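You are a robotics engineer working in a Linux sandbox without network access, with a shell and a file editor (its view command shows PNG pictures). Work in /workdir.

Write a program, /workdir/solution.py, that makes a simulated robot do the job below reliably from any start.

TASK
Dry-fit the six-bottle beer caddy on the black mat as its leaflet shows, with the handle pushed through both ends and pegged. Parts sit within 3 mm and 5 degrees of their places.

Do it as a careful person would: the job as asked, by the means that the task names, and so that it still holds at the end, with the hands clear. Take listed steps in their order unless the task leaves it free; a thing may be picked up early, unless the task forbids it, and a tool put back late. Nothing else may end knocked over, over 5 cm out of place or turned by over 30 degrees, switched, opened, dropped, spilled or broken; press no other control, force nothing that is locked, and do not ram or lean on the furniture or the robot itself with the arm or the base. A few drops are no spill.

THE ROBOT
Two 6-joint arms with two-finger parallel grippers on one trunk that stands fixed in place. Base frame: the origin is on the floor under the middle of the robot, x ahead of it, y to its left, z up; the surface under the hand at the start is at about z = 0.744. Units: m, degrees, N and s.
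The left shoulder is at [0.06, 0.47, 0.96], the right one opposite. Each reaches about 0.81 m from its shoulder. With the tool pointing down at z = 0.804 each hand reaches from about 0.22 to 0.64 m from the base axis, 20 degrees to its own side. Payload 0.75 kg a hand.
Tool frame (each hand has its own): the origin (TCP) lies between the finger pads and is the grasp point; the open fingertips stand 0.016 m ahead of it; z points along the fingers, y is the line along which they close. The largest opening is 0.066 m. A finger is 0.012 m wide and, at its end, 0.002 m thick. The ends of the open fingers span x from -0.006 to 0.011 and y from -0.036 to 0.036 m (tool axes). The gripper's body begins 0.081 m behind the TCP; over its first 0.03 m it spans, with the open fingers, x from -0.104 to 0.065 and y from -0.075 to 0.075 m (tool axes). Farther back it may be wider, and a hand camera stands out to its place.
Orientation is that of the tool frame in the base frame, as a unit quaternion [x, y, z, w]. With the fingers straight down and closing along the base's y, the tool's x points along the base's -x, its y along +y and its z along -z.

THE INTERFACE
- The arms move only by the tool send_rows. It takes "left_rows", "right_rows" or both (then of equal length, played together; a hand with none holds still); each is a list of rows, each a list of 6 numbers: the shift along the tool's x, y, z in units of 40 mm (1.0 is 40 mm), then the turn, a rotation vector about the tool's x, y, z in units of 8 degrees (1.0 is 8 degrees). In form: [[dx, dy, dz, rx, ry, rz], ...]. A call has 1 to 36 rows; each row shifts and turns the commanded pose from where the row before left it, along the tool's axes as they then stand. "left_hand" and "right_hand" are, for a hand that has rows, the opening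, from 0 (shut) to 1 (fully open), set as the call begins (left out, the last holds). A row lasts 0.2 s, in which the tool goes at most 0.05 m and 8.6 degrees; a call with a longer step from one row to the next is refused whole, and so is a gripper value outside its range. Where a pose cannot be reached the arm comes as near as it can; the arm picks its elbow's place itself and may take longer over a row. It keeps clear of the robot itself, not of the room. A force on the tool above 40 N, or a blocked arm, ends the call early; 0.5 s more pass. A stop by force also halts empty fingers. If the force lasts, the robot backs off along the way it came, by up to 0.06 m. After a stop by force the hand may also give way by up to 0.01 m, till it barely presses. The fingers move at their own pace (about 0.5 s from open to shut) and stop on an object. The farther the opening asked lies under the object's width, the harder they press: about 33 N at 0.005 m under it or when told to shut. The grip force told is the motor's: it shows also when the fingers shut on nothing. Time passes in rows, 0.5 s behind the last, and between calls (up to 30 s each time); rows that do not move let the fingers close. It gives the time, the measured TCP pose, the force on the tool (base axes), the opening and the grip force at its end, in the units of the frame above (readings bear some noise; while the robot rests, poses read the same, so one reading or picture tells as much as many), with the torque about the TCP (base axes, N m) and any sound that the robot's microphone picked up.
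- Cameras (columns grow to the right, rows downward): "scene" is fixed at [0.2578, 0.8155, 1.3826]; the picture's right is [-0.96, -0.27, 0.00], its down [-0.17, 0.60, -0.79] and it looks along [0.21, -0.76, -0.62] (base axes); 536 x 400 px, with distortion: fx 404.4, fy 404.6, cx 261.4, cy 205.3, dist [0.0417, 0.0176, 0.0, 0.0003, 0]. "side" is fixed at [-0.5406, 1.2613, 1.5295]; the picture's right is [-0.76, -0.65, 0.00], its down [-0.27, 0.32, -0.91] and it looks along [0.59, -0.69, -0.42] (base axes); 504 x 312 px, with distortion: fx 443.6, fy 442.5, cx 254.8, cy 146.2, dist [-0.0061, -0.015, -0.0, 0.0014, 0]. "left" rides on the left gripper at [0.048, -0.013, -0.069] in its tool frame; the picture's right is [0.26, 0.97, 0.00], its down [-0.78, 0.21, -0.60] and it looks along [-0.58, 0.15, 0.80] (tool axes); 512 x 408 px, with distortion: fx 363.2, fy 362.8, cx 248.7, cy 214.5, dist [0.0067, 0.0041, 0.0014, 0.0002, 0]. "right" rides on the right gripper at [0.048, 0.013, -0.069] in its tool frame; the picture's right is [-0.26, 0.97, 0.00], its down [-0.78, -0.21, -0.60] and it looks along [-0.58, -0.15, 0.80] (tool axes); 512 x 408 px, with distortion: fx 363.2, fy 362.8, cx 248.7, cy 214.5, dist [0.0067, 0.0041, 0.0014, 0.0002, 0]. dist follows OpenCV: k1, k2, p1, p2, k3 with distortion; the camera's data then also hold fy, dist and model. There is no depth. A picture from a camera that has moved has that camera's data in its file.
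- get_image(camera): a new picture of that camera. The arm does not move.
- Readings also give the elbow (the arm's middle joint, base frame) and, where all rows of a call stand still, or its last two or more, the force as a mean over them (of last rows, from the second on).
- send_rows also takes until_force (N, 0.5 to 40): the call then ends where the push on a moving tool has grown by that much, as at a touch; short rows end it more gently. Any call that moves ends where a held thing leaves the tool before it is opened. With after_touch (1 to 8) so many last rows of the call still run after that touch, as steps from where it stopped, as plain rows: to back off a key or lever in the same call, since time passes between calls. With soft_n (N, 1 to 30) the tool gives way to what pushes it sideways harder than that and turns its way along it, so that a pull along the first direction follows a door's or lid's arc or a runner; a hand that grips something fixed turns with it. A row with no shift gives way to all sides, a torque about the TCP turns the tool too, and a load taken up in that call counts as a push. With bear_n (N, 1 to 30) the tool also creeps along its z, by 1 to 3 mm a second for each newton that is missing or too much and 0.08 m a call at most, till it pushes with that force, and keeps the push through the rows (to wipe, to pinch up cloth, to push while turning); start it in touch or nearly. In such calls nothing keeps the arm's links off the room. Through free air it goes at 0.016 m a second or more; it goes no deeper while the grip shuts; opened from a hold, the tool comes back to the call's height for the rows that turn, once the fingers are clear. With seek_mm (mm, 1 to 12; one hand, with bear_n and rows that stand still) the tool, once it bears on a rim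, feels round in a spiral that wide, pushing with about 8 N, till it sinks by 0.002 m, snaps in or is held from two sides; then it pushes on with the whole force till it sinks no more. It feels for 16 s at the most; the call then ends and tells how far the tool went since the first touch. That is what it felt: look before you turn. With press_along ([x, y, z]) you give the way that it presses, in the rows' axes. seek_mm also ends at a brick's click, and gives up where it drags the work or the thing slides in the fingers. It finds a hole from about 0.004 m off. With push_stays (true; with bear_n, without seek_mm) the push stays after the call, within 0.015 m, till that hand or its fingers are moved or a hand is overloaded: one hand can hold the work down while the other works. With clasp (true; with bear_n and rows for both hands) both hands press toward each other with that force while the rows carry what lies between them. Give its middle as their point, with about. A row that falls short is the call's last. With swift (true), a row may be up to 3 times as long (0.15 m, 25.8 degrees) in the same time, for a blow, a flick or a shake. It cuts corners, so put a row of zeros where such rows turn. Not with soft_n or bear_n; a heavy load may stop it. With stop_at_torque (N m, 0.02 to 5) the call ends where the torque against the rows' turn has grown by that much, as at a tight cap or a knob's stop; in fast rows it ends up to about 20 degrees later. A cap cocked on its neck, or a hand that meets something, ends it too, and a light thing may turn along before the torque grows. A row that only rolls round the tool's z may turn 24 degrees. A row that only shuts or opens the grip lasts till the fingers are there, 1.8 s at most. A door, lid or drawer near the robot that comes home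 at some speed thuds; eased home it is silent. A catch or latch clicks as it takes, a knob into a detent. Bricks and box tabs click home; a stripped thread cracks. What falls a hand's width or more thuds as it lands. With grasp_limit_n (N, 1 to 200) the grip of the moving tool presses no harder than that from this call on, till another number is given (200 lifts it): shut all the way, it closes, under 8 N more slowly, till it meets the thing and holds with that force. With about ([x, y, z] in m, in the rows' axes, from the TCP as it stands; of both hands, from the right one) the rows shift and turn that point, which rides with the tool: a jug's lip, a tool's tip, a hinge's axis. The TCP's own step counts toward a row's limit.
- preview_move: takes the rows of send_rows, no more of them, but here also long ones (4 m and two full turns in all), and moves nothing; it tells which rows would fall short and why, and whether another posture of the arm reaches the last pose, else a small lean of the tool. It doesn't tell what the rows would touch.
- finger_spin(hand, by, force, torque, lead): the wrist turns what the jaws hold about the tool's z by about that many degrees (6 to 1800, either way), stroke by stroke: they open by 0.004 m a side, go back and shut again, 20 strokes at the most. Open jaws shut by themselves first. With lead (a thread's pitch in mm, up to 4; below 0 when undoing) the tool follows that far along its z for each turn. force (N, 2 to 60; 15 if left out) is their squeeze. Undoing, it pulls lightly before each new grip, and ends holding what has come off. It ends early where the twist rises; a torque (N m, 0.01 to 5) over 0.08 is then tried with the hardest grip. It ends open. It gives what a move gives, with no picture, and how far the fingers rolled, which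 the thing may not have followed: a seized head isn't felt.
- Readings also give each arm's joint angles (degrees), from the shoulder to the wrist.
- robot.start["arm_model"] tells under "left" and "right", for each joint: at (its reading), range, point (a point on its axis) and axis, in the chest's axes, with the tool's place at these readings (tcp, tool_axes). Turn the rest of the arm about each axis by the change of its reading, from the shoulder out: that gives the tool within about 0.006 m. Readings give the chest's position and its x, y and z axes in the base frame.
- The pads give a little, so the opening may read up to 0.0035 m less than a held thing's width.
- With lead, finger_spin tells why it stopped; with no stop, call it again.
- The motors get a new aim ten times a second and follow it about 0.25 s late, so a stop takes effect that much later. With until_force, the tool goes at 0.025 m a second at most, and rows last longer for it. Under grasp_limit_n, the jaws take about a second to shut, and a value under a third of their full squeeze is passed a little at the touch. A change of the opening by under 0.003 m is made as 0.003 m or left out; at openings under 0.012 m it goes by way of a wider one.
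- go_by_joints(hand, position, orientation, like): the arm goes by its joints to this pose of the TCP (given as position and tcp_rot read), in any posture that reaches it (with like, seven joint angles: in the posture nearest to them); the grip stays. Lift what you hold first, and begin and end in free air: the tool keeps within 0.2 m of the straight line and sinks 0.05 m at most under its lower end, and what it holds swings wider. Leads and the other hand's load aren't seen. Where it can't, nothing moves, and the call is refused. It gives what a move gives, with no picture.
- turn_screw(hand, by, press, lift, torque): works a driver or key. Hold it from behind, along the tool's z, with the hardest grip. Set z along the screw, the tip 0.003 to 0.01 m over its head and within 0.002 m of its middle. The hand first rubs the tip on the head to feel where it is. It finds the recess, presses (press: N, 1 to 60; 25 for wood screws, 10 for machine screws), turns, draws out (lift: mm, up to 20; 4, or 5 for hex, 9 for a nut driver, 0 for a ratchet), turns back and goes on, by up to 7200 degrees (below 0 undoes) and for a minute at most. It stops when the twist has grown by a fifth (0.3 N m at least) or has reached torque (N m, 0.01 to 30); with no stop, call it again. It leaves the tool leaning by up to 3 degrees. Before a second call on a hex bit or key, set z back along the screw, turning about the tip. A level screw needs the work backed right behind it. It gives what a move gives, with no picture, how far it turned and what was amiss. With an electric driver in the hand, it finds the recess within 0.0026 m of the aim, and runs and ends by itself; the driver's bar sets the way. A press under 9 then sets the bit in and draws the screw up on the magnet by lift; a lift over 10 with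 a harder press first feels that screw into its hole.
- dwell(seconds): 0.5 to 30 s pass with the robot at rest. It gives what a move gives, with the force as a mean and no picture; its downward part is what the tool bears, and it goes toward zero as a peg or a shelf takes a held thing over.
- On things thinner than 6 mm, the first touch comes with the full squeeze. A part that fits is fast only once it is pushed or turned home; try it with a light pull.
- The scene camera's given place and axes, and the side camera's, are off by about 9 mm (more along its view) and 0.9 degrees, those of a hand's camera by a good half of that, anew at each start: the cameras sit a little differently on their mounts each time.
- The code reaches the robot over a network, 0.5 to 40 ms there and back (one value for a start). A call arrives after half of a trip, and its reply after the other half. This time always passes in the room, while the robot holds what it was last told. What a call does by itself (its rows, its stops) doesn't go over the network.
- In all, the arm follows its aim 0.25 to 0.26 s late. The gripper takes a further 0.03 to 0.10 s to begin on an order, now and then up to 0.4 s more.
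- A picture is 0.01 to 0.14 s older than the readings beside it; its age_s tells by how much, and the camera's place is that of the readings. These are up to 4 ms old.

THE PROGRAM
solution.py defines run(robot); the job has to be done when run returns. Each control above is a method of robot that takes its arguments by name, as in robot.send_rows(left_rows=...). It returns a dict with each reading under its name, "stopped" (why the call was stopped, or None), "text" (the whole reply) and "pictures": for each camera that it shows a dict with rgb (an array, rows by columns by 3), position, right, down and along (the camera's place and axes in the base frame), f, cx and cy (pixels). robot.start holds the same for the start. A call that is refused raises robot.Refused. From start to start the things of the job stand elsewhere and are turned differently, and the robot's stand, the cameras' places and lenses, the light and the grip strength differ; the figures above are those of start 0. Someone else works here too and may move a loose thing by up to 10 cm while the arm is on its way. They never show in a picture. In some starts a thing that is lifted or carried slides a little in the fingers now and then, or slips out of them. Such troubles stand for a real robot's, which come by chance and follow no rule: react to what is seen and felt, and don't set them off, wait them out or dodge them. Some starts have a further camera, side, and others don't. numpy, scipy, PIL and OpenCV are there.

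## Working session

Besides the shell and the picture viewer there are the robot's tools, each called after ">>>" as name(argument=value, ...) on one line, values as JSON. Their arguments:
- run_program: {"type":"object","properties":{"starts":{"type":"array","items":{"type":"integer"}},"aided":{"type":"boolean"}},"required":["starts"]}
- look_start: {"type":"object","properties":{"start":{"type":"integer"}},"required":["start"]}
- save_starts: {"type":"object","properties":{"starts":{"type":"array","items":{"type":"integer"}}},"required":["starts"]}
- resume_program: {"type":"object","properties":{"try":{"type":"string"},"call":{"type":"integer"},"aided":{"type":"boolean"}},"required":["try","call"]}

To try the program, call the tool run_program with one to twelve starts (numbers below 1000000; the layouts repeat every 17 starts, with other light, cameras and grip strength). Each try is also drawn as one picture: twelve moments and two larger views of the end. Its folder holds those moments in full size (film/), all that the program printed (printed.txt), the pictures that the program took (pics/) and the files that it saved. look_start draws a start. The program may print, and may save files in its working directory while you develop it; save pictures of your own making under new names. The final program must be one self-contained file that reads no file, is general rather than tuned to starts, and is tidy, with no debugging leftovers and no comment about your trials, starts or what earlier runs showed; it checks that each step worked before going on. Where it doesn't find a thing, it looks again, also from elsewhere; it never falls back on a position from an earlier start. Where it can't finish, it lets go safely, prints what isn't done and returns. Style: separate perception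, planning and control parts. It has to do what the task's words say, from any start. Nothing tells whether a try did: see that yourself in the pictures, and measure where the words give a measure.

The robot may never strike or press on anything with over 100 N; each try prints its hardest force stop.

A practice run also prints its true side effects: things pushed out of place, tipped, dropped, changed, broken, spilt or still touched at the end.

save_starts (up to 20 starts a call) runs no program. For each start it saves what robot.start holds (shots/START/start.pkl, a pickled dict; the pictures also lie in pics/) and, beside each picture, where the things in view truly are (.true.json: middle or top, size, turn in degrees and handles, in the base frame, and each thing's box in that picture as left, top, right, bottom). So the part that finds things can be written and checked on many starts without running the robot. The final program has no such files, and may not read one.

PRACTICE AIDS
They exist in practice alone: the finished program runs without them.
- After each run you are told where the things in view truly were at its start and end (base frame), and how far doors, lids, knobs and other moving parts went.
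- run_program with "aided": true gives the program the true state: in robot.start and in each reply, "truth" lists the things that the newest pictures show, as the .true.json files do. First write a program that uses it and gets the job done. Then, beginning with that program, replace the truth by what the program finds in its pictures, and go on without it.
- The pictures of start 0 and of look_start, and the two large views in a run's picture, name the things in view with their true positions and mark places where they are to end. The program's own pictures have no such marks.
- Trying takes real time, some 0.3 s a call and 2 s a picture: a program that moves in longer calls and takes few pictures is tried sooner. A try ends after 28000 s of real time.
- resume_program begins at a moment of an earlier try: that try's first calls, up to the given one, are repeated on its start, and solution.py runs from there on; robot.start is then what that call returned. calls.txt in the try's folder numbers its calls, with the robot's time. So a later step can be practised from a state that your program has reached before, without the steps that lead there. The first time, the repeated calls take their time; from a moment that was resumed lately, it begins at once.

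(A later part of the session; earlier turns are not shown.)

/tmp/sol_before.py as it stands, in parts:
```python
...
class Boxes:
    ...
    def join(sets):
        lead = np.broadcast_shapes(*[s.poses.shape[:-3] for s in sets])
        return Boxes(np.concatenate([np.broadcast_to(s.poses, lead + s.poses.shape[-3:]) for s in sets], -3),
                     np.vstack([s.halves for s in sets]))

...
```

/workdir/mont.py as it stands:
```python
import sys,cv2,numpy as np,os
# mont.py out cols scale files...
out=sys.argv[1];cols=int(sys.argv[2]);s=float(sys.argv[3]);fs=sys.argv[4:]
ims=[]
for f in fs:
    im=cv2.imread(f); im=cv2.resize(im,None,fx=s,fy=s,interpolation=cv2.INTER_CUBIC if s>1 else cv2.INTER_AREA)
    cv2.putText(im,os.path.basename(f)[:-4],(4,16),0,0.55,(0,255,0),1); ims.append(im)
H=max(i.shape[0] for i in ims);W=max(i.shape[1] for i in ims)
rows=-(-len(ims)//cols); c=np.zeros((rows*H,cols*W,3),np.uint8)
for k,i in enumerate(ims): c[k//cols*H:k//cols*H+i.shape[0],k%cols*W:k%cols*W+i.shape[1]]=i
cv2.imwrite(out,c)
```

View /workdir/runs/072_start262/film.png

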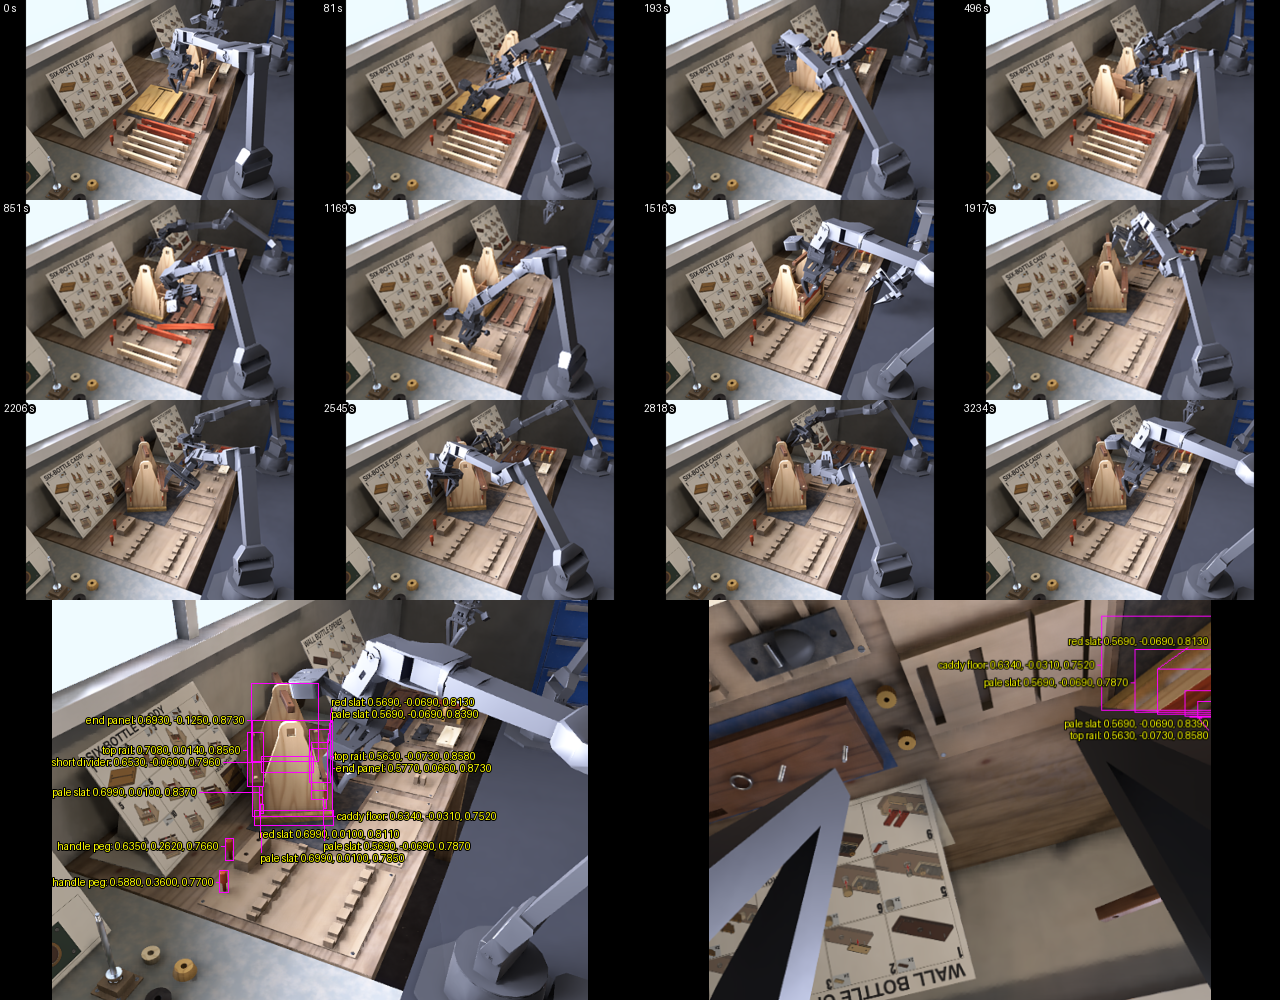

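```bash
cd /workdir; cat src/m_work.py
```

```text
# ---------------------------------------------------------------- control: taking, handing over and fitting a part

class Handling:
    """Brings one part into one place."""

    SLIDE = spread((0.7, 0.2, 0.7), (0.4, 1.2, 0.4))  # how a part may shift between the pads when it is pushed

    def __init__(self, crew, part):
        self.crew, self.world, self.part, self.planner = crew, crew.world, part, Planner(crew.world, part)
        self.allowance = np.zeros(3)  # every other time, a stroke that has strayed is repeated so far to the other side

    @property
    def pads(self):
        return self.part.parent.pose @ frame(place=PAD)

    @property
    def held(self):
        return isinstance(self.part.parent, Hand)

    def look(self, hand):
        return self.crew.look(hand.name, self.part)

    def way_off(self, hand, grip, width):
        """A straight way of the fingers off the part, as tool poses in its axes, and how wide they can open on it."""
        pose, others = self.part.pose, [Space.arm_of(self.world.other(hand), margin=0)]
        lines, _ = self.planner.exits(self.planner.space(hand, width, others), (pose @ grip)[None], grip[None], Planner.GRACE)
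        tools = np.array([pose @ grip, *lines[0]])
        widths = width + np.array([0, 6, 12, 20]) * MM
        room = np.array([(self.planner.space(hand, each, others).clearance(hand.linkage.joints(tools), 8 * MM).min(),
                          hand.linkage.hand(each + SPARE).at(tools).clearance(self.part.boxes, 3 * MM).min()) for each in widths])
        return inv(pose) @ lines[0], widths[np.all(room >= room[0] - 0.5 * MM, 1)][-1] + SPARE

    def approach(self, hold):
        """Brings the open hand before the part and looks. Gives the way in, or None if the part is not where that led."""
        part, hand = self.part, hold.hand
        line, opening = self.way_off(hand, hold.grip, hold.width)
        aim = part.pose @ hold.grip
        q = hand.linkage.joints(part.pose @ line[-1])
        wide = self.crew.space(hand, FULL_OPEN, []).clearance(q) > 15 * MM
        self.crew.go(hand, q, FULL_OPEN if wide else opening, np.array([aim, part.pose @ line[1]]))
        part.trust = np.minimum(part.trust, 0.5)
        self.look(hand)
        if part.trust[0] < 0.5 or (part.sureness < 0 and part.doubted < 2):
            part.doubted += 1
            raise Trouble(f"the {part.kind.name} is not where it was")
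        space = self.planner.space(hand, hold.width)
        free = space.reach(part.pose @ np.array([hold.grip, *line]), MM)[1] > -2 * Planner.GRACE
        return (line, opening) if free and norm(gap(aim, part.pose @ hold.grip) / spread(20, 15)) < 1 else None

    def take(self, hold):
        """Shuts a hand on the part, wherever that rests or is held. Tells whether the plan still held."""
        part, hand, drive = self.part, hold.hand, self.crew.drives[hold.hand]
        way = self.approach(hold)
        if way is None:
            return False
        line, opening = way
        tools = part.pose @ line
        try:
            drive.glide(tools[-2::-1], 12 * MM, opening)
            at = part.pose @ hold.grip @ frame(place=PAD)
            if Question(self.world, part, (hand, at, spread(1.0, 1.5))).doubt() > 1:
                self.look(hand)
            drive.glide([part.pose @ hold.grip], 5 * MM)
            drive.settle(part.pose @ hold.grip, at, spread((1.5, 1.5, 1), 1.5), 3)
            drive.clasp(hold.fitting.squeeze if hold.fitting else FULL_SQUEEZE)
            if not max(hold.width - 4.5 * MM, EMPTY) < hand.opening < hold.width + 2.5 * MM:
                raise Trouble(f"the fingers missed the {part.kind.name}")
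        except Trouble:
            part.trust[:] = 0
            drive.grip(opening)
            drive.glide(tools[1:], 12 * MM)
            raise
        if part.parent is self.world.bench:
            part.rest = part.value
        part.attach(hand)
        part.doubted = 0
        part.disturb(spread((0.5, 4, 0.5), (3, 0.7, 3)), self.pads)
        misses = gap(np.eye(4), inv(self.pads) @ hand.pose @ inv(hold.grip) @ inv(part.pose) @ self.pads)
        part.constrain(hand, self.pads, misses, spread((np.inf, 0.4, np.inf), (1, np.inf, 1)))
        return True

    def pick(self, hold):
        if self.take(hold) and not self.planner.begun:
            poses = hold.way[-2::-1] @ inv(hold.way[-1]) @ self.part.pose
            if self.part.boxes.clearance(CADDY.at(self.world.floor.pose), 0) < 0:
                self.withdraw(poses)
            else:
                self.move(poses, 10 * MM)
            self.part.disturb(self.SLIDE, self.pads)

    def carry(self, pose, further=()):
        hand = self.part.parent
        self.crew.go(hand, hand.linkage.joints(pose @ inv(self.part.value)),
                     further=[each @ inv(self.part.value) for each in further])

    def leave(self, hand, width):
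        """Opens the fingers and draws them off the part. If they are wedged in a gap, they are first lifted out of that."""
        drive, (line, opening) = self.crew.drives[hand], self.way_off(hand, inv(self.part.pose) @ hand.pose, width)
        start = hand.pose
        for again in (True, True, True, True, False):
            drive.grip(opening)
            if hand.opening > opening - 2 * MM:
                break
            drive.grip(hand.opening - 3.2 * MM)
            if self.held or not again:
                break
            drive.glide([moved(hand.pose, 4 * MM * EZ)], 2 * MM, free=False)
        drive.glide(moved(self.part.pose @ line[:3], max(hand.pose[2, 3] - start[2, 3], 0) * EZ), 12 * MM)

    def hand_over(self, giver, taker):
        self.carry(taker.pose, [taker.pose])
        if self.take(taker):
            self.leave(giver.hand, giver.width)
            self.part.disturb(self.SLIDE, self.pads)

    def release(self):
        """Leaves the part loose where it is; it may tip a little."""
        hand = self.part.parent
        self.part.attach(self.world.bench)
        self.leave(hand, hand.opening + 2 * MM)
        self.part.trust[:] = 0
        self.part.disturb(spread((1.5, 1, 2), (1, 3.5, 1.5)))

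    def lay_down(self, pose):
        self.carry(moved(pose, 0.06 * EZ))
        self.move([moved(pose, -2 * MM * EZ)], 5 * MM, free=False)
        self.release()

    def put_down(self):
        if self.part.kind is HANDLE and threaded(self.world):
            return self.release()
        hand = self.part.parent
        cost, pose = self.planner.resting_place(Hold(hand, inv(self.part.value), hand.opening + 2 * MM))
        if not np.isfinite(cost):
            raise NoWay(f"there is no room to put the {self.part.kind.name} down")
        return self.lay_down(pose)

    def move(self, poses, pace, free=True):
        self.crew.drives[self.part.parent].glide(np.array(poses) @ inv(self.part.value), pace, free=free)
        self.swivel()

    def thrust(self, poses, ahead):
        """Goes through poses, but never aims far ahead of the part, so that a jam builds up little force."""
        for pose in poses:
            before = np.inf
            while (distance := norm(gap(self.part.pose, pose)[:3])) > ahead:
                if before - distance < 4 * MM:
                    return
                self.move([blend(self.part.pose, pose, ahead / distance)], 6 * MM, free=False)
                before = distance
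            self.move([pose], 6 * MM, free=False)

    def withdraw(self, poses):
        """Draws the part back through poses. If it sticks, it is left where it is, to be taken anew."""
        self.thrust(poses, Fitting.ahead)
        self.jostle()
        caddy = Boxes.join([part.boxes for part in self.world.fitted()])
        if norm(gap(self.part.pose, poses[-1])[:3]) > 12 * MM and self.part.boxes.clearance(caddy, 3 * MM) < 2 * MM:
            self.abandon()
            raise Trouble(f"the {self.part.kind.name} has stuck")

    def abandon(self):
        self.crew.drives[self.part.parent].relax()
        self.release()

    def swivel(self):
        """A part that is held lightly while it is in a joint turns between the pads as the joint leads it."""
        if self.planner.begun:
            fitting = self.planner.fittings[0]
            support, point = fitting.mates[0]
            joint = fitting.seat() @ frame(place=point)
            self.part.disturb(spread((1, 0.2, 0.3), (0.3, 1.5, 1.5)), frame(self.part.pose[:3, :3], self.pads[:3, 3]))
            misses = np.r_[local(self.part.pose, joint[:3, 3]) + 0.4 * MM * EZ, np.zeros(3)]
            self.part.constrain(support, joint, misses, spread((np.inf, 0.6, 0.6), np.inf))

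    def question(self, fitting, stage):
        support, point = fitting.mates[stage.mate]
        at, ignored = fitting.seat(stage.mate) @ frame(place=point), np.full(3, np.inf)
        return Question(self.world, self.part, (support, at, np.r_[stage.tolerance[:3], ignored]),
                        (self.world.floor, at, np.r_[ignored, stage.tolerance[3:]]))

    def watch(self, fitting, stage, used):
        """Brings the idle hand's camera to where it will see the start of a stage best, out of the part's way."""
        hand, grip = self.part.parent, inv(self.part.value)
        room = self.crew.sweep(hand, np.array([hand.pose, *fitting.outline() @ grip]))
        with supposing(self.world, hand, hand.linkage.joints(fitting.seat(stage.mate) @ stage.path[0] @ grip)):
            q = self.crew.post(self.world.other(hand), self.question(fitting, stage), room, used)
        self.crew.stand(self.world.other(hand), q)

    def sight(self, fitting, stage):
        """Looks, if need be from several sides, until the part and the caddy are both plainly seen."""
        part, watcher, used = self.part, self.world.other(self.part.parent), []
        part.trust[:] = 0
        for _ in range(4):
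            self.watch(fitting, stage, used)
            sighting = self.look(watcher)
            if min(sighting.evidence[part].support[0], sighting.total(self.world.family(self.world.floor)).support[0]) > 0.3:
                for eye in (watcher, part.parent):
                    if part.sureness < 1:
                        self.look(eye)
                if part.sureness >= 1:
                    return
            used.append(sighting.camera.pose[:3, 3])
            part.disturb(self.SLIDE * 3, self.pads)
        raise Trouble(f"the {part.kind.name} or the caddy is not seen where it should be")

    def line_up(self, fitting, stage):
        """Brings the part to the start of a stage, as exactly as that needs."""
        hand, watcher = self.part.parent, self.world.other(self.part.parent)
        self.sight(fitting, stage)
        if self.part.rolled:
            raise Trouble("the handle's bores face sideways")
        if not np.isfinite(self.planner.present_cost([fitting], np.eye(4)[None], 3 * Planner.GRACE)[0]):
            raise Trouble(f"the {self.part.kind.name} cannot be fitted as it is now held")
        if norm(fitting.sockets()[0] - fitting.mates[0][1]) > fitting.leeway:
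            raise Trouble(f"the {fitting.mates[0][0].kind.name} has shifted")
        self.move([fitting.seat(stage.mate) @ stage.path[0]], 8 * MM)
        for eye in (watcher, hand):
            if self.question(fitting, stage).doubt() > 1:
                self.look(eye)
        if self.part.sureness < 1 or self.question(fitting, stage).doubt() > 1.7:
            with suppress(NoWay):
                self.watch(fitting, stage, [self.world.cameras[watcher.name].pose[:3, 3]])
            self.look(watcher)
        for again in (True, True, False):
            at, before = self.question(fitting, stage).terms[0][1], hand.pose
            self.crew.drives[hand].settle(fitting.seat(stage.mate) @ stage.path[0] @ inv(self.part.value), at,
                                          stage.tolerance * 1.2)
            self.swivel()
            if not again or norm(apply(hand.pose @ inv(before), at[:3, 3]) - at[:3, 3]) < 1.5 * MM:
                return
            self.look(watcher)

    def remainder(self, fitting, stage):
        """Looks how far the part has stayed short of the end of a stage, and gives that and the step aside that is missing."""
        self.part.disturb(self.SLIDE, self.pads)
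        self.jostle()
        sighting = self.look(self.world.other(self.part.parent))
        if sighting.total(self.world.family(self.world.floor)).support[0] < 0.15:
            raise Trouble("the caddy has been pushed out of place")
        if sighting.evidence[self.part].margin[0] < -25:
            return np.inf, np.zeros(3)
        joints = np.array([point for _, point in fitting.mates])
        points = np.clip(local(stage.path[-1], joints), self.part.shape.low, self.part.shape.high)
        misses = apply(stage.path[-1], points) - local(fitting.seat(stage.mate), apply(self.part.pose, points))
        return np.max(misses @ stage.way), max(misses - np.outer(misses @ stage.way, stage.way), key=norm)

    def stroke(self, fitting, stage):
        """Moves the part along a stage's path, and presses on where the joint guides it. Tells whether it got there."""
        guided, drive = stage.tolerance is None, self.crew.drives[self.part.parent]
        if guided:
            self.thrust(fitting.seat(stage.mate) @ np.array(stage.path[1:]), fitting.ahead)
        else:
            self.move(fitting.seat(stage.mate) @ moved(np.array(stage.path[1:]), self.allowance), 2 * MM, free=False)
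        short, aside = self.remainder(fitting, stage)
        for limit in np.array([14, 9, 5] * guided) * MM:
            if stage.slack < abs(short) < limit and norm(aside) < stage.play:
                push = fitting.seat(stage.mate)[:3, :3] @ stage.way * np.clip(short, -5 * MM, 5 * MM)
                drive.send([moved(drive.aim, push * share) for share in (0.5, 1, 1)])
                short, aside = self.remainder(fitting, stage)
        there = short < max(stage.slack, 2 * MM) and norm(aside) < 1.5 * stage.play
        strayed = not (there or guided or self.allowance.any()) and norm(aside) > 2.5 * MM
        self.allowance = strayed * unit(aside) * min(norm(aside) / 2, 2 * MM)
        return there

    def jostle(self):
        """Allows for what a touch may have done to the caddy."""
        self.world.floor.disturb(spread((0.3, 0.3, 0), (0, 0, 0.15)))
        leans = {PANEL: 0.7, LONG: 0.3 if self.world.fitted(SHORT) else 2}
        for part in self.world.fitted():
            if part is not self.world.floor:
                part.disturb(spread((2.5 if part.kind in SLIDING else 0.1, 0.1, 0.1), (leans.get(part.kind, 0.3), 0.05, 0.05)))
                if part is not self.part:
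                    part.confine()

    def tip_up(self, hand, seat, width):
        """Leads a leaning part upright between the loosened fingers, until it stays so."""
        part, drive, beyond = self.part, self.crew.drives[hand], 0.0
        point = local(part.pose, apply(hand.pose, PAD)) * [1, 0, 1]
        for _ in range(8):
            lean = local(seat, apply(part.pose, point))[1]
            if abs(lean) < 1.8 * MM:
                return
            beyond -= np.sign(lean) * 2 * MM
            drive.grip(width + 7 * MM)
            drive.glide([moved(hand.pose, apply(seat, point + beyond * EY) - apply(hand.pose, PAD))], 3 * MM)
            drive.grip(width + 22 * MM)
            part.reset(seat, spread(0.5, (7, 0.3, 0.4)))
            self.look(self.world.other(hand))

    def drag(self, hand, target):
        """Takes the floor by one end and brings that end to where it is in the target pose."""
        floor, drive = self.part, self.crew.drives[hand]
        holds = self.planner.holds(hand, self.planner.options(hand, floor.pose[None]))
        if not holds:
            return
        hold = min(holds.values(), key=lambda each: each.cost)
        end = apply(hold.grip, PAD)
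        if norm((apply(floor.pose, end) - apply(target, end))[:2]) < 1.5 * MM:
            return
        if not self.take(hold):
            return
        along = np.sign(end[0]) * (apply(target, end) - apply(floor.pose, end * [-1.05, 1, 1]))
        turn = about(apply(floor.pose, end), rz(np.arctan2(along[1], along[0]) - heading(floor.pose)))
        height, tool = floor.pose[2, 3], moved(turn @ hand.pose, (apply(target, end) - apply(floor.pose, end)) * [1, 1, 0])
        try:
            drive.glide([moved(hand.pose, 5 * MM * EZ), moved(tool, 5 * MM * EZ)], 2 * MM, free=False)
            for _ in range(3):
                miss = (tool[:3, 3] - hand.pose[:3, 3]) * [1, 1, 0]
                if norm(miss) > 0.8 * MM:
                    drive.send([moved(drive.aim, miss * share) for share in (0.5, 1, 1)])
            drive.glide([tool], 2 * MM, free=False)
            drive.relax()
        finally:
            floor.attach(self.world.bench)
            floor.reset(frame(rz(heading(floor.pose)), (*floor.pose[:2, 3], height)), spread((2, 2, 0.3), (0.1, 0.1, 1)))
            self.leave(hand, hold.width)
        self.crew.ask(hand, Question(self.world, floor, (self.world.mat, floor.pose, spread(1, 0.3))))

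    def attempt(self, fitting, numbers, wiggle):
        """Lines the part up for some stages and goes through them, or else back to their start."""
        self.line_up(fitting, fitting.stages(wiggle)[numbers[0]])
        stages = [fitting.stages(wiggle)[number] for number in numbers]
        for done, stage in enumerate(stages):
            if not self.stroke(fitting, stage):
                starts = [fitting.seat(each.mate) @ each.path[0] for each in stages[done::-1]]
                self.withdraw([*starts[:-1], moved(starts[-1], -4 * MM * fitting.seat()[:3, :3] @ stage.way)])
                return False
        return True

    def insert(self, fitting):
        stages = fitting.stages(0)
        starts = [number for number, stage in enumerate(stages) if stage.tolerance is not None]
        for numbers in map(range, starts, starts[1:] + [len(stages)]):
            if not any(self.attempt(fitting, numbers, wiggle) for wiggle in (2, 2.5, 3, 3.5)):
                raise Trouble(f"the {self.part.kind.name} does not go in")

    def back_out(self, fitting):
        for _ in range(3):
            with suppress(Trouble):
                return self.withdraw(fitting.way_to(self.part.pose)[0][-2::-1]) if self.held else None
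        if self.held:
            self.abandon()

    def leave_seated(self, hold):
        part, fitting = self.part, hold.fitting
        part.attach(self.world.floor)
        part.place, part.trust[:] = fitting.place, 0
        try:
            if part.kind is LONG:
                self.tip_up(hold.hand, fitting.seat(), hold.width)
            self.leave(hold.hand, hold.width)
        finally:
            self.see_seated(fitting, self.world.other(hold.hand))

    def see_seated(self, fitting, watcher):
        """Looks whether the part has slid home or has stuck where it was let go."""
        part, last = self.part, self.part.value
        self.jostle()
        seat = inv(self.world.floor.pose) @ fitting.seat()
        seat = seat @ shift(x=local(seat, last[:3, 3])[0] * (part.kind in SLIDING))
        for value in (seat, last):
            part.reset(self.world.floor.pose @ value, spread((1.5 if part.kind in SLIDING else 0.5, 0.5, 0.5), (1.5, 0.3, 0.4)))
            if not self.look(watcher).evidence[part].against:
                return
            part.trust[:] = 0
        part.reset(self.world.floor.pose @ seat, spread((1, 1, 2), 1.5))

    def fit(self, hold):
        part, fitting = self.part, hold.fitting
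        part.relabel(inv(hold.twin))
        outline = fitting.outline()
        if fitting.begun:
            self.move(outline[:1], 6 * MM, free=False)
        else:
            self.carry(outline[0], outline[1::2])
        try:
            self.insert(fitting)
        except Trouble:
            if not fitting.begun:
                self.back_out(fitting)
            elif part.rolled and self.held:
                self.abandon()
            raise
        if fitting.halfway:
            self.release()
            self.look(self.world.other(hold.hand))
        else:
            self.leave_seated(hold)

    def run(self, fittings, place):
        for _ in range(14):
            if self.part.rolled:
                self.part.relabel(ROLL)
                self.part.bored *= -1
            holds = self.planner.plan(fittings(self.world, place))
            if self.part.parent is not holds[0].hand:
                self.pick(holds[0])
            elif len(holds) > 1:
                self.hand_over(*holds)
            elif holds[0].fitting:
                self.fit(holds[0])
            else:
                self.lay_down(holds[0].pose)
            if self.part.place is not None:
                return
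        raise NoWay(f"no good grip was found on the {self.part.kind.name}")
```

```bash
cd /workdir; python3 - <<'EOF'
import glob,re
for run in ('072_start262',):
    L=[l.split() for l in open(f'runs/{run}/calls.txt') if l[0].isdigit()]
    pics=sorted(glob.glob(f'runs/{run}/pics/*.png'),key=lambda p:int(p.split('/')[-1].split('_')[0]))
    pics=[p for p in pics if not p.split('/')[-1].startswith('000')]
    gi=[l for l in L if l[3]=='get_image']
    print(len(gi),len(pics))
    m={l[0]:p.split('/')[-1][:-4] for l,p in zip(gi,pics)}
    print(' | '.join('%s %s %s'%(l[0],l[1],m.get(l[0],l[3][:4])) for l in L if 1500<float(l[1])<1960))
EOF
```

```text
450 450
703 1503.2 send | 704 1504.0 go_b | 705 1509.6 send | 706 1509.6 764_right | 707 1515.0 send | 708 1515.0 766_right | 709 1515.5 767_scene | 710 1515.8 768_side | 711 1523.9 send | 712 1523.9 770_right | 713 1529.1 send | 714 1529.1 772_right | 715 1533.6 send | 716 1533.7 774_right | 717 1537.0 775_right | 718 1545.2 send | 719 1545.2 777_right | 720 1550.2 go_b | 721 1552.8 send | 722 1552.8 780_right | 723 1561.5 send | 724 1561.5 782_right | 725 1570.9 send | 726 1570.9 784_scene | 727 1571.1 785_side | 728 1573.5 go_b | 729 1577.3 send | 730 1577.3 788_right | 731 1581.8 send | 732 1581.9 790_right | 733 1586.4 send | 734 1586.4 792_right | 735 1595.5 send | 736 1595.5 794_left | 737 1601.8 send | 738 1601.8 796_left | 739 1613.8 send | 740 1615.1 send | 741 1615.1 799_left | 742 1625.8 send | 743 1625.8 801_right | 744 1635.2 send | 745 1635.2 803_right | 746 1641.9 send | 747 1642.0 805_right | 748 1648.7 go_b | 749 1650.6 send | 750 1650.7 808_right | 751 1662.4 send | 752 1662.5 811_right | 753 1670.3 go_b | 754 1672.7 send | 755 1672.7 814_left | 756 1686.7 send | 757 1686.7 816_right | 758 1698.7 send |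 759 1698.8 818_right | 760 1699.3 819_right | 761 1702.9 send | 762 1703.0 821_right | 763 1703.8 822_scene | 764 1704.0 823_side | 765 1708.2 send | 766 1708.2 825_right | 767 1714.2 send | 768 1714.2 827_left | 769 1716.6 828_right | 770 1720.3 go_b | 771 1723.0 send | 772 1723.0 831_right | 773 1729.4 send | 774 1729.5 833_right | 775 1741.7 send | 776 1743.7 send | 777 1743.7 836_right | 778 1750.5 send | 779 1750.5 838_right | 780 1757.0 send | 781 1757.0 840_right | 782 1763.2 go_b | 783 1766.3 send | 784 1766.4 843_right | 785 1773.6 send | 786 1773.6 845_right | 787 1781.6 send | 788 1781.7 847_right | 789 1792.1 send | 790 1792.1 849_right | 791 1804.7 send | 792 1804.7 852_right | 793 1814.6 send | 794 1814.6 854_right | 795 1817.7 send | 796 1817.8 856_right | 797 1819.4 857_scene | 798 1819.6 858_side | 799 1825.3 send | 800 1825.3 860_left | 801 1829.2 send | 802 1829.2 862_left | 803 1835.6 send | 804 1835.6 864_left | 805 1839.7 go_b | 806 1846.2 send | 807 1846.2 867_right | 808 1849.7 868_right | 809 1859.2 send | 810 1859.2 870_right | 811 1866.3 send | 812 1866.3 872_right | 813 1876.7 send | 814 1876.8 874_left | 815 1884.8 send | 816 1884.8 876_right | 817 1894.8 send | 818 1894.8 878_right | 819 1904.3 send | 820 1904.4 880_right | 821 1912.2 go_b | 822 1916.7 send | 823 1916.8 884_right | 824 1925.1 go_b | 825 1928.5 send | 826 1928.5 887_left | 827 1938.9 send | 828 1938.9 889_right | 829 1945.9 send | 830 1945.9 891_right | 831 1949.1 send | 832 1949.1 893_right | 833 1954.8 send | 834 1954.8 895_right | 835 1956.4 896_scene | 836 1956.6 897_side | 837 1959.9 send | 838 1959.9 899_left
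```

```bash
cd /workdir; cat > dev/t_pm.py <<'EOF'
# t_pm.py RUN first_call last_call out [cols scale] : montage of a clean run's pictures, and the list of calls
import glob,sys,subprocess
run,a,b,out=sys.argv[1],int(sys.argv[2]),int(sys.argv[3]),sys.argv[4]
L=[l.split() for l in open(f'runs/{run}/calls.txt') if l[0].isdigit()]
pics=[p for p in sorted(glob.glob(f'runs/{run}/pics/*.png'),key=lambda p:int(p.split('/')[-1].split('_')[0])) if not p.split('/')[-1].startswith('000')]
m={l[0]:p for l,p in zip([l for l in L if l[3]=='get_image'],pics)}
sel=[l for l in L if a<=int(l[0])<=b]
print(' | '.join('%s %s %s'%(l[0],l[1].split('.')[0],m[l[0]].split('/')[-1][:-4] if l[0] in m else l[3][:1]) for l in sel))
subprocess.run(['python3','mont.py',out,*(sys.argv[5:7] or ['6','0.55']),*[m[l[0]] for l in sel if l[0] in m]])
EOF
python3 dev/t_pm.py 072_start262 655 712 v/a.png
```

```text
655 1416 s | 656 1418 s | 657 1418 714_left | 658 1426 s | 659 1426 716_right | 660 1429 s | 661 1429 718_right | 662 1431 s | 663 1432 s | 664 1433 s | 665 1441 s | 666 1445 s | 667 1449 s | 668 1449 725_left | 669 1453 s | 670 1453 727_left | 671 1455 s | 672 1455 729_left | 673 1456 730_right | 674 1457 g | 675 1460 s | 676 1460 733_left | 677 1462 s | 678 1463 s | 679 1464 s | 680 1465 s | 681 1473 s | 682 1475 s | 683 1475 740_left | 684 1477 s | 685 1477 743_left | 686 1479 s | 687 1481 s | 688 1481 746_left | 689 1483 s | 690 1484 s | 691 1485 s | 692 1486 750_left | 693 1488 s | 694 1489 s | 695 1491 s | 696 1492 s | 697 1492 755_left | 698 1493 s | 699 1493 757_left | 700 1495 s | 701 1497 s | 702 1497 760_left | 703 1503 s | 704 1504 g | 705 1509 s | 706 1509 764_right | 707 1515 s | 708 1515 766_right | 709 1515 767_scene | 710 1515 768_side | 711 1523 s | 712 1523 770_right
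```

View /workdir/v/a.png

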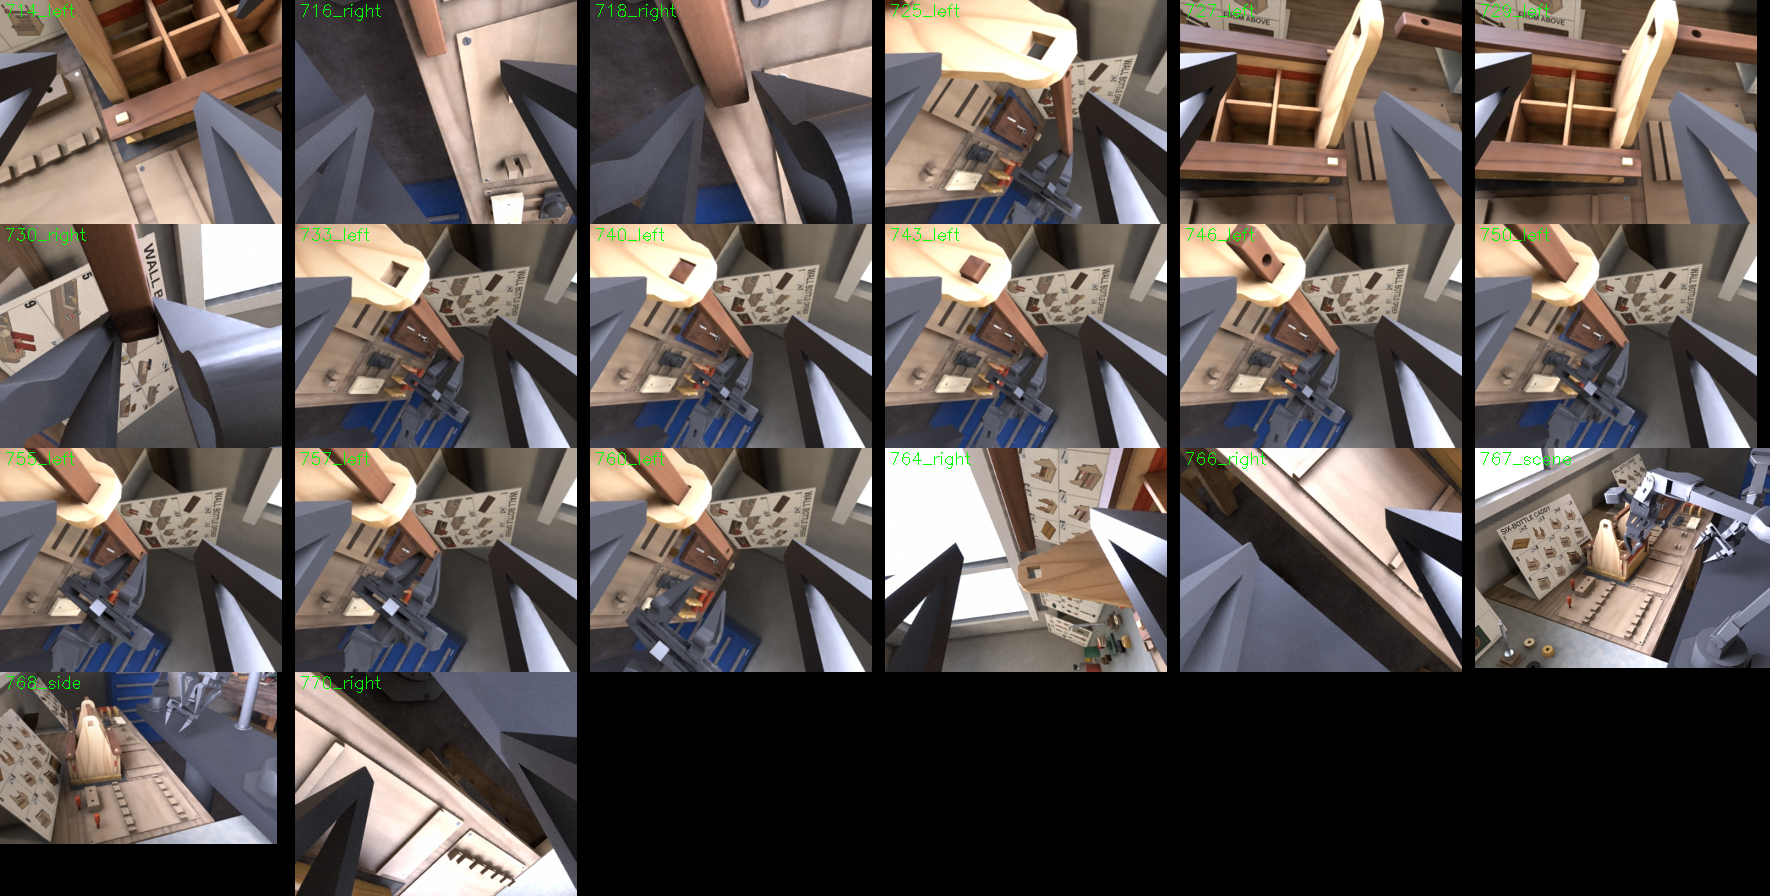

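```bash
cd /workdir; python3 mont.py v/a.png 3 1.15 runs/072_start262/pics/{757_left,760_left,764_right}.png; python3 dev/t_pm.py 072_start262 713 750 v/b.png 6 0.55; sed -n 235,330p src/e_track.py
```

```text
713 1529 s | 714 1529 772_right | 715 1533 s | 716 1533 774_right | 717 1537 775_right | 718 1545 s | 719 1545 777_right | 720 1550 g | 721 1552 s | 722 1552 780_right | 723 1561 s | 724 1561 782_right | 725 1570 s | 726 1570 784_scene | 727 1571 785_side | 728 1573 g | 729 1577 s | 730 1577 788_right | 731 1581 s | 732 1581 790_right | 733 1586 s | 734 1586 792_right | 735 1595 s | 736 1595 794_left | 737 1601 s | 738 1601 796_left | 739 1613 s | 740 1615 s | 741 1615 799_left | 742 1625 s | 743 1625 801_right | 744 1635 s | 745 1635 803_right | 746 1641 s | 747 1642 805_right | 748 1648 g | 749 1650 s | 750 1650 808_right
            if after.support[0] > (0.27 if after.votes[1] > 2 else 0.35) and not (after.against or unproven) and gain > 15:
                self.refound.append(body)
                return True
        self.belief.restore(saved)
        self.assess()
        return False

    def regain(self, body):
        """Looks for a body that is not at its last place: very near first, and last where it would sink or swing to in a hand."""
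        held, (_, at) = isinstance(body.parent, Hand), body.play()
        if body.kind in BOARDS:
            steps = frame(place=np.outer([18 * MM, 34 * MM], at[2, 1] * at[:3, 1] - EZ))
        else:
            steps = at @ frame(ry(np.array([9, -9, 20, -20]) * DEG)) @ inv(at)
        near = [(0.35 if held else 0.15,)] * (body.place is None)
        return any(self.refind(body, *search) for search in [*near, (1,), *[(0.7, step) for step in steps] * held])

    def see_through(self, body):
        """Nothing speaks for a body if the picture shows more of what it would hide than of itself."""
        others = [each for each in self.evidence if each is not body]
        body.lost = True
        without = sum(self.weigh(self.probe(others), len(others)), Evidence())
        body.lost = False
        if without.margin[0] > self.total(self.evidence).margin[0] + 20:
            self.evidence[body] = Evidence(self.evidence[body].amount)

    def slide(self, body):
        """Shifts a long part along its length if the picture shows that it ends elsewhere."""
        clue = Clue(self.picture, self.camera.pose, self.arms(), [each for each in self.world.present() if each is not body])
        shifts = np.arange(-100, 101, 2) * MM
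        steps = frame(place=np.outer(shifts, EX))
        scores = clue.score(Marks(body.shape.edges, body.shape.soft, 1200), body.pose @ steps, 2.5)
        lying = body.parent is self.world.bench and body.value[2, 3] < 0.15  # only what lies about can have gone far
        odds = 100 * (shifts / (40 * MM)) ** 2 * (not (lying or body.doubted))
        best = np.argmax(scores - odds)
        if scores[best] - min(odds[best], 10) < max(scores[49:52].max(), 0) + 25:
            return
        saved, before = self.belief.save(), self.evidence[body]
        body.value = body.value @ steps[best]
        body.disturb(spread((5, 0.5, 0.5), 0.3))
        self.lay([body])
        self.assess()
        after = self.evidence[body]
        telling = after.votes[1] > before.votes[1] + 0.3 or after.support[0] > 1.4 * before.support[0]
        if telling and after.support[0] > 0.3 and after.votes[:2].sum() > before.votes[:2].sum() + 1 and not after.against:
            self.refound.append(body)
        else:
            self.belief.restore(saved)
            self.assess()

    def bore_vote(self, handle, quarters):
        """1 if one of these faces of the handle shows a dark spot where a bore would be, less than 0 if it plainly shows none."""
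        eye = self.camera.pose
        rings = np.array([np.c_[circle(0, 0, radius, 12), np.zeros(12)] for radius in (2.2 * MM, 6.8 * MM)])
        spots = frame(place=[np.array([end * BORE + x, y, 9]) * MM for end in (1, -1) for x in range(-5, 6) for y in (-1, 0, 1)])
        spots = (inv(eye) @ handle.pose @ frame(rx(np.array(quarters) * 90 * DEG))[:, None] @ spots).reshape(-1, 4, 4)
        places, points = spots[:, :3, 3], np.array([apply(spot, rings) for spot in spots])
        sizes = -9 * MM * self.picture.focal[0] * np.sum(places * spots[:, :3, 2], 1) / norm(places) ** 2
        points = points[(sizes > 3.2) & (places[:, 2] > 0.03) & self.picture.inside(self.picture.project(points)).all((1, 2))]
        if not len(points):
            return 0
        screens = Boxes.join([self.arms(), *[body.boxes for body in self.world.present() if body is not handle]])
        shown = np.isinf(screens.entry(eye[:3, 3], apply(eye, points).reshape(-1, 3))).reshape(len(points), -1).all(1)
        light = np.log(self.picture.sample(self.picture.project(points)).sum(-1) + 20)
        darkness = np.max(shown * (np.percentile(light[:, 1], 25, 1) - np.percentile(light[:, 0], 60, 1)))
        return 1 if darkness > 0.4 else -0.4 * (darkness < 0.15 and shown.sum() > 30 and self.evidence[handle].votes[1] > 0)

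    def regain_parts(self, recent):
        free = [part for part in self.evidence
                if part.kind and (part.place is None or part.kind in (PANEL, LONG, PEG) or part is recent)]
        for part in sorted(free, key=lambda each: self.evidence[each].margin[0]):
            if self.evidence[part].against:
                self.regain(part)
        return self.total(self.evidence).margin[0]

    def review(self, recent=None):
        """Looks again for the parts that can shift, or for the whole caddy, if the picture speaks against them."""
        caddy, saved = self.total(self.world.family(self.world.floor)), self.belief.save()
        margin = self.regain_parts(recent)
        if caddy.margin[0] < 0.08 * caddy.amount[0] - 10:
            unmoved = self.belief.save()
            self.belief.restore(saved)
            self.assess()
            if not self.regain(self.world.floor) or self.regain_parts(recent) < margin + 30:
                self.belief.restore(unmoved)
                self.assess()
        for body in self.evidence:
            if body.may_slide and (body is recent or body.place is not None):
                self.slide(body)
            if body.kind is HANDLE and body.place is None and self.evidence[body].support[0] > 0.3:
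                body.bored = np.clip(body.bored + self.bore_vote(body, (0, 2)) - self.bore_vote(body, (1, 3)), -2, 2)
        if recent in self.evidence and recent is not self.world.floor and recent not in self.refound:
            self.see_through(recent)
        for body, evidence in self.evidence.items():
            body.trust = np.full(2, 0.5) if body in self.refound else np.clip(body.trust + evidence.votes[:2], -1, 3)
```

View /workdir/v/a.png

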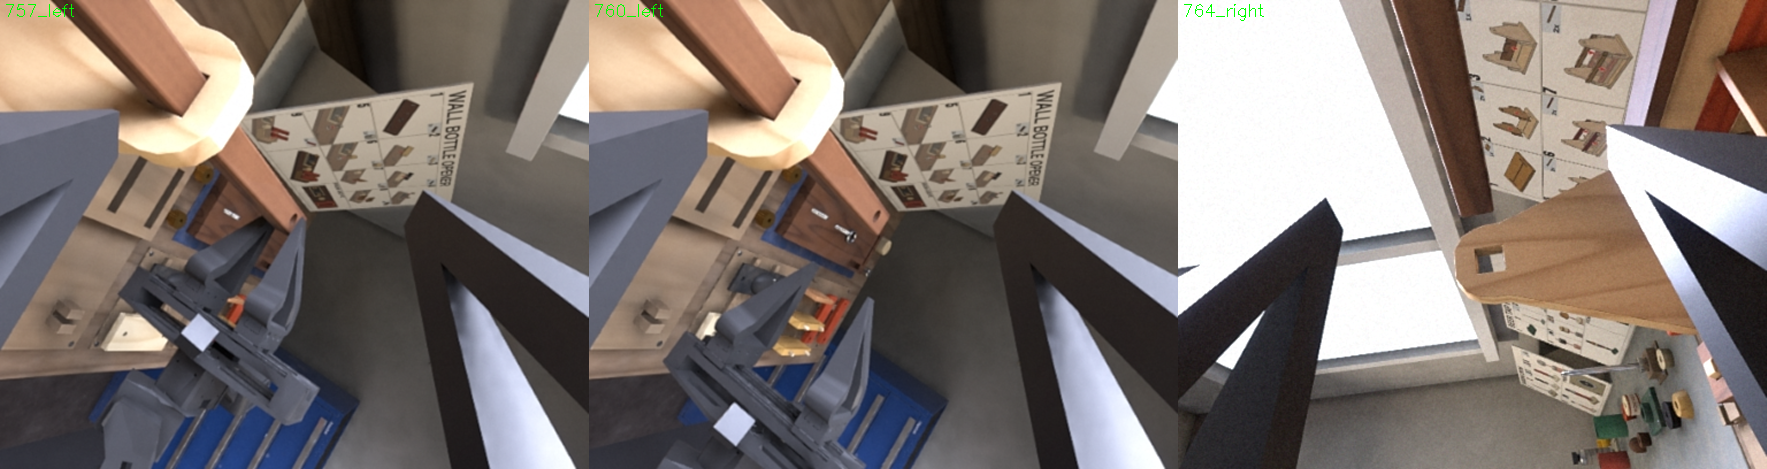

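View /workdir/v/b.png

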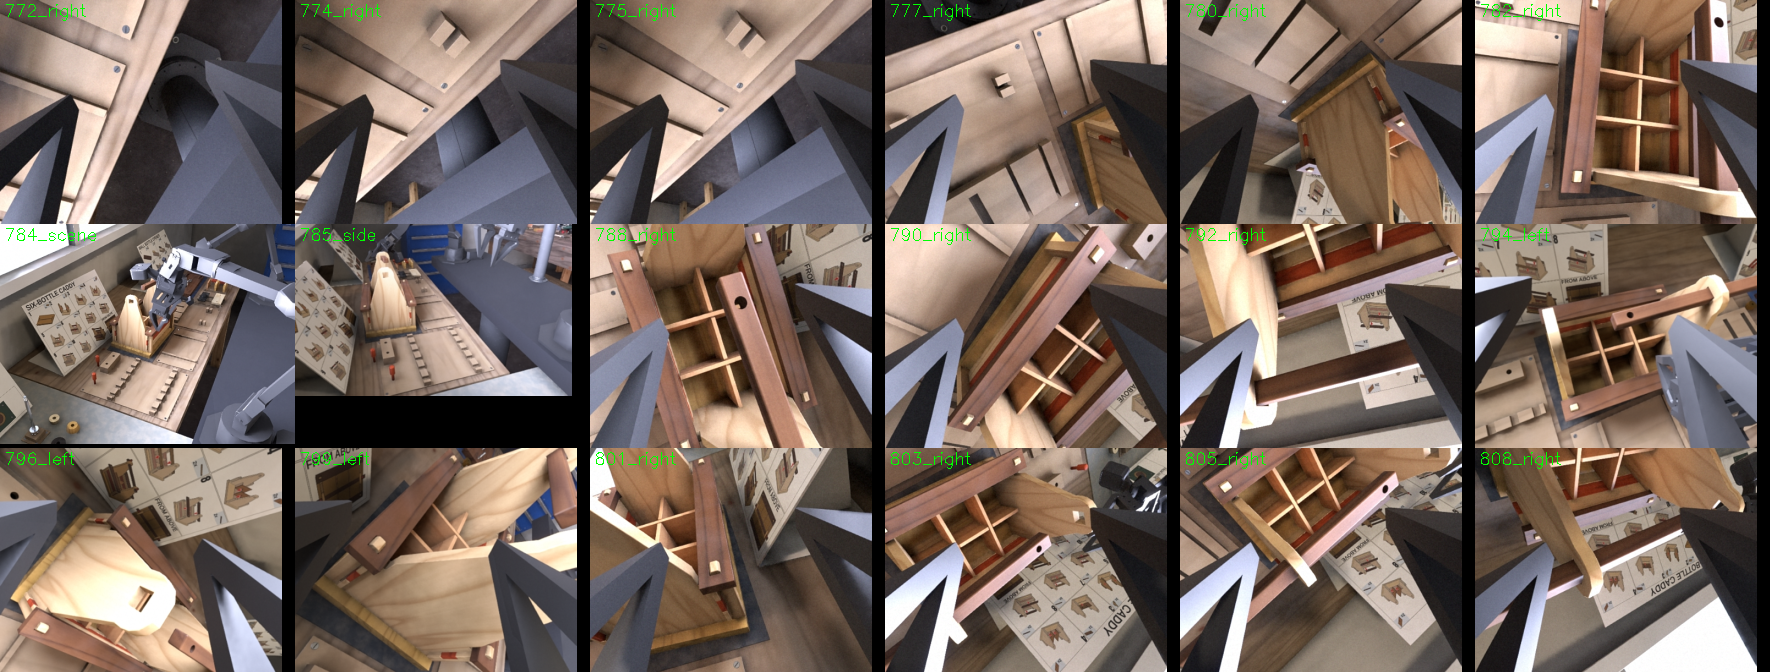

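```bash
cd /workdir; python3 dev/t_pm.py 072_start268 915 1005 v/a.png 8 0.43
```

```text
915 1625 s | 916 1625 979_right | 917 1626 s | 918 1627 981_right | 919 1628 s | 920 1628 983_right | 921 1630 s | 922 1630 985_right | 923 1631 s | 924 1633 s | 925 1635 s | 926 1637 s | 927 1638 s | 928 1645 s | 929 1653 s | 930 1656 s | 931 1659 s | 932 1660 s | 933 1662 s | 934 1664 g | 935 1669 s | 936 1669 999_right | 937 1678 s | 938 1679 s | 939 1679 1002_left | 940 1685 s | 941 1685 g | 942 1693 s | 943 1696 s | 944 1696 1007_left | 945 1699 s | 946 1699 1009_left | 947 1701 s | 948 1702 s | 949 1705 s | 950 1707 s | 951 1708 s | 952 1713 s | 953 1713 1017_right | 954 1714 s | 955 1715 1019_right | 956 1716 s | 957 1717 s | 958 1717 1022_right | 959 1719 s | 960 1721 s | 961 1721 1025_right | 962 1725 g | 963 1733 s | 964 1734 s | 965 1734 1029_left | 966 1737 s | 967 1737 1031_left | 968 1738 s | 969 1739 s | 970 1741 s | 971 1748 s | 972 1751 s | 973 1751 1037_right | 974 1752 1038_right | 975 1754 s | 976 1754 1040_right | 977 1754 1041_left | 978 1758 s | 979 1758 1043_right | 980 1760 s | 981 1761 s | 982 1762 s | 983 1763 s | 984 1763 1048_right | 985 1764 s | 986 1765 s | 987 1766 s | 988 1767 s | 989 1775 s | 990 1777 s | 991 1777 1055_right | 992 1778 s | 993 1779 s | 994 1779 1058_right | 995 1780 s | 996 1780 1060_right | 997 1782 s | 998 1784 s | 999 1784 1063_right | 1000 1786 g | 1001 1790 s | 1002 1790 1066_left | 1003 1791 1067_right | 1004 1795 s | 1005 1799 s
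```

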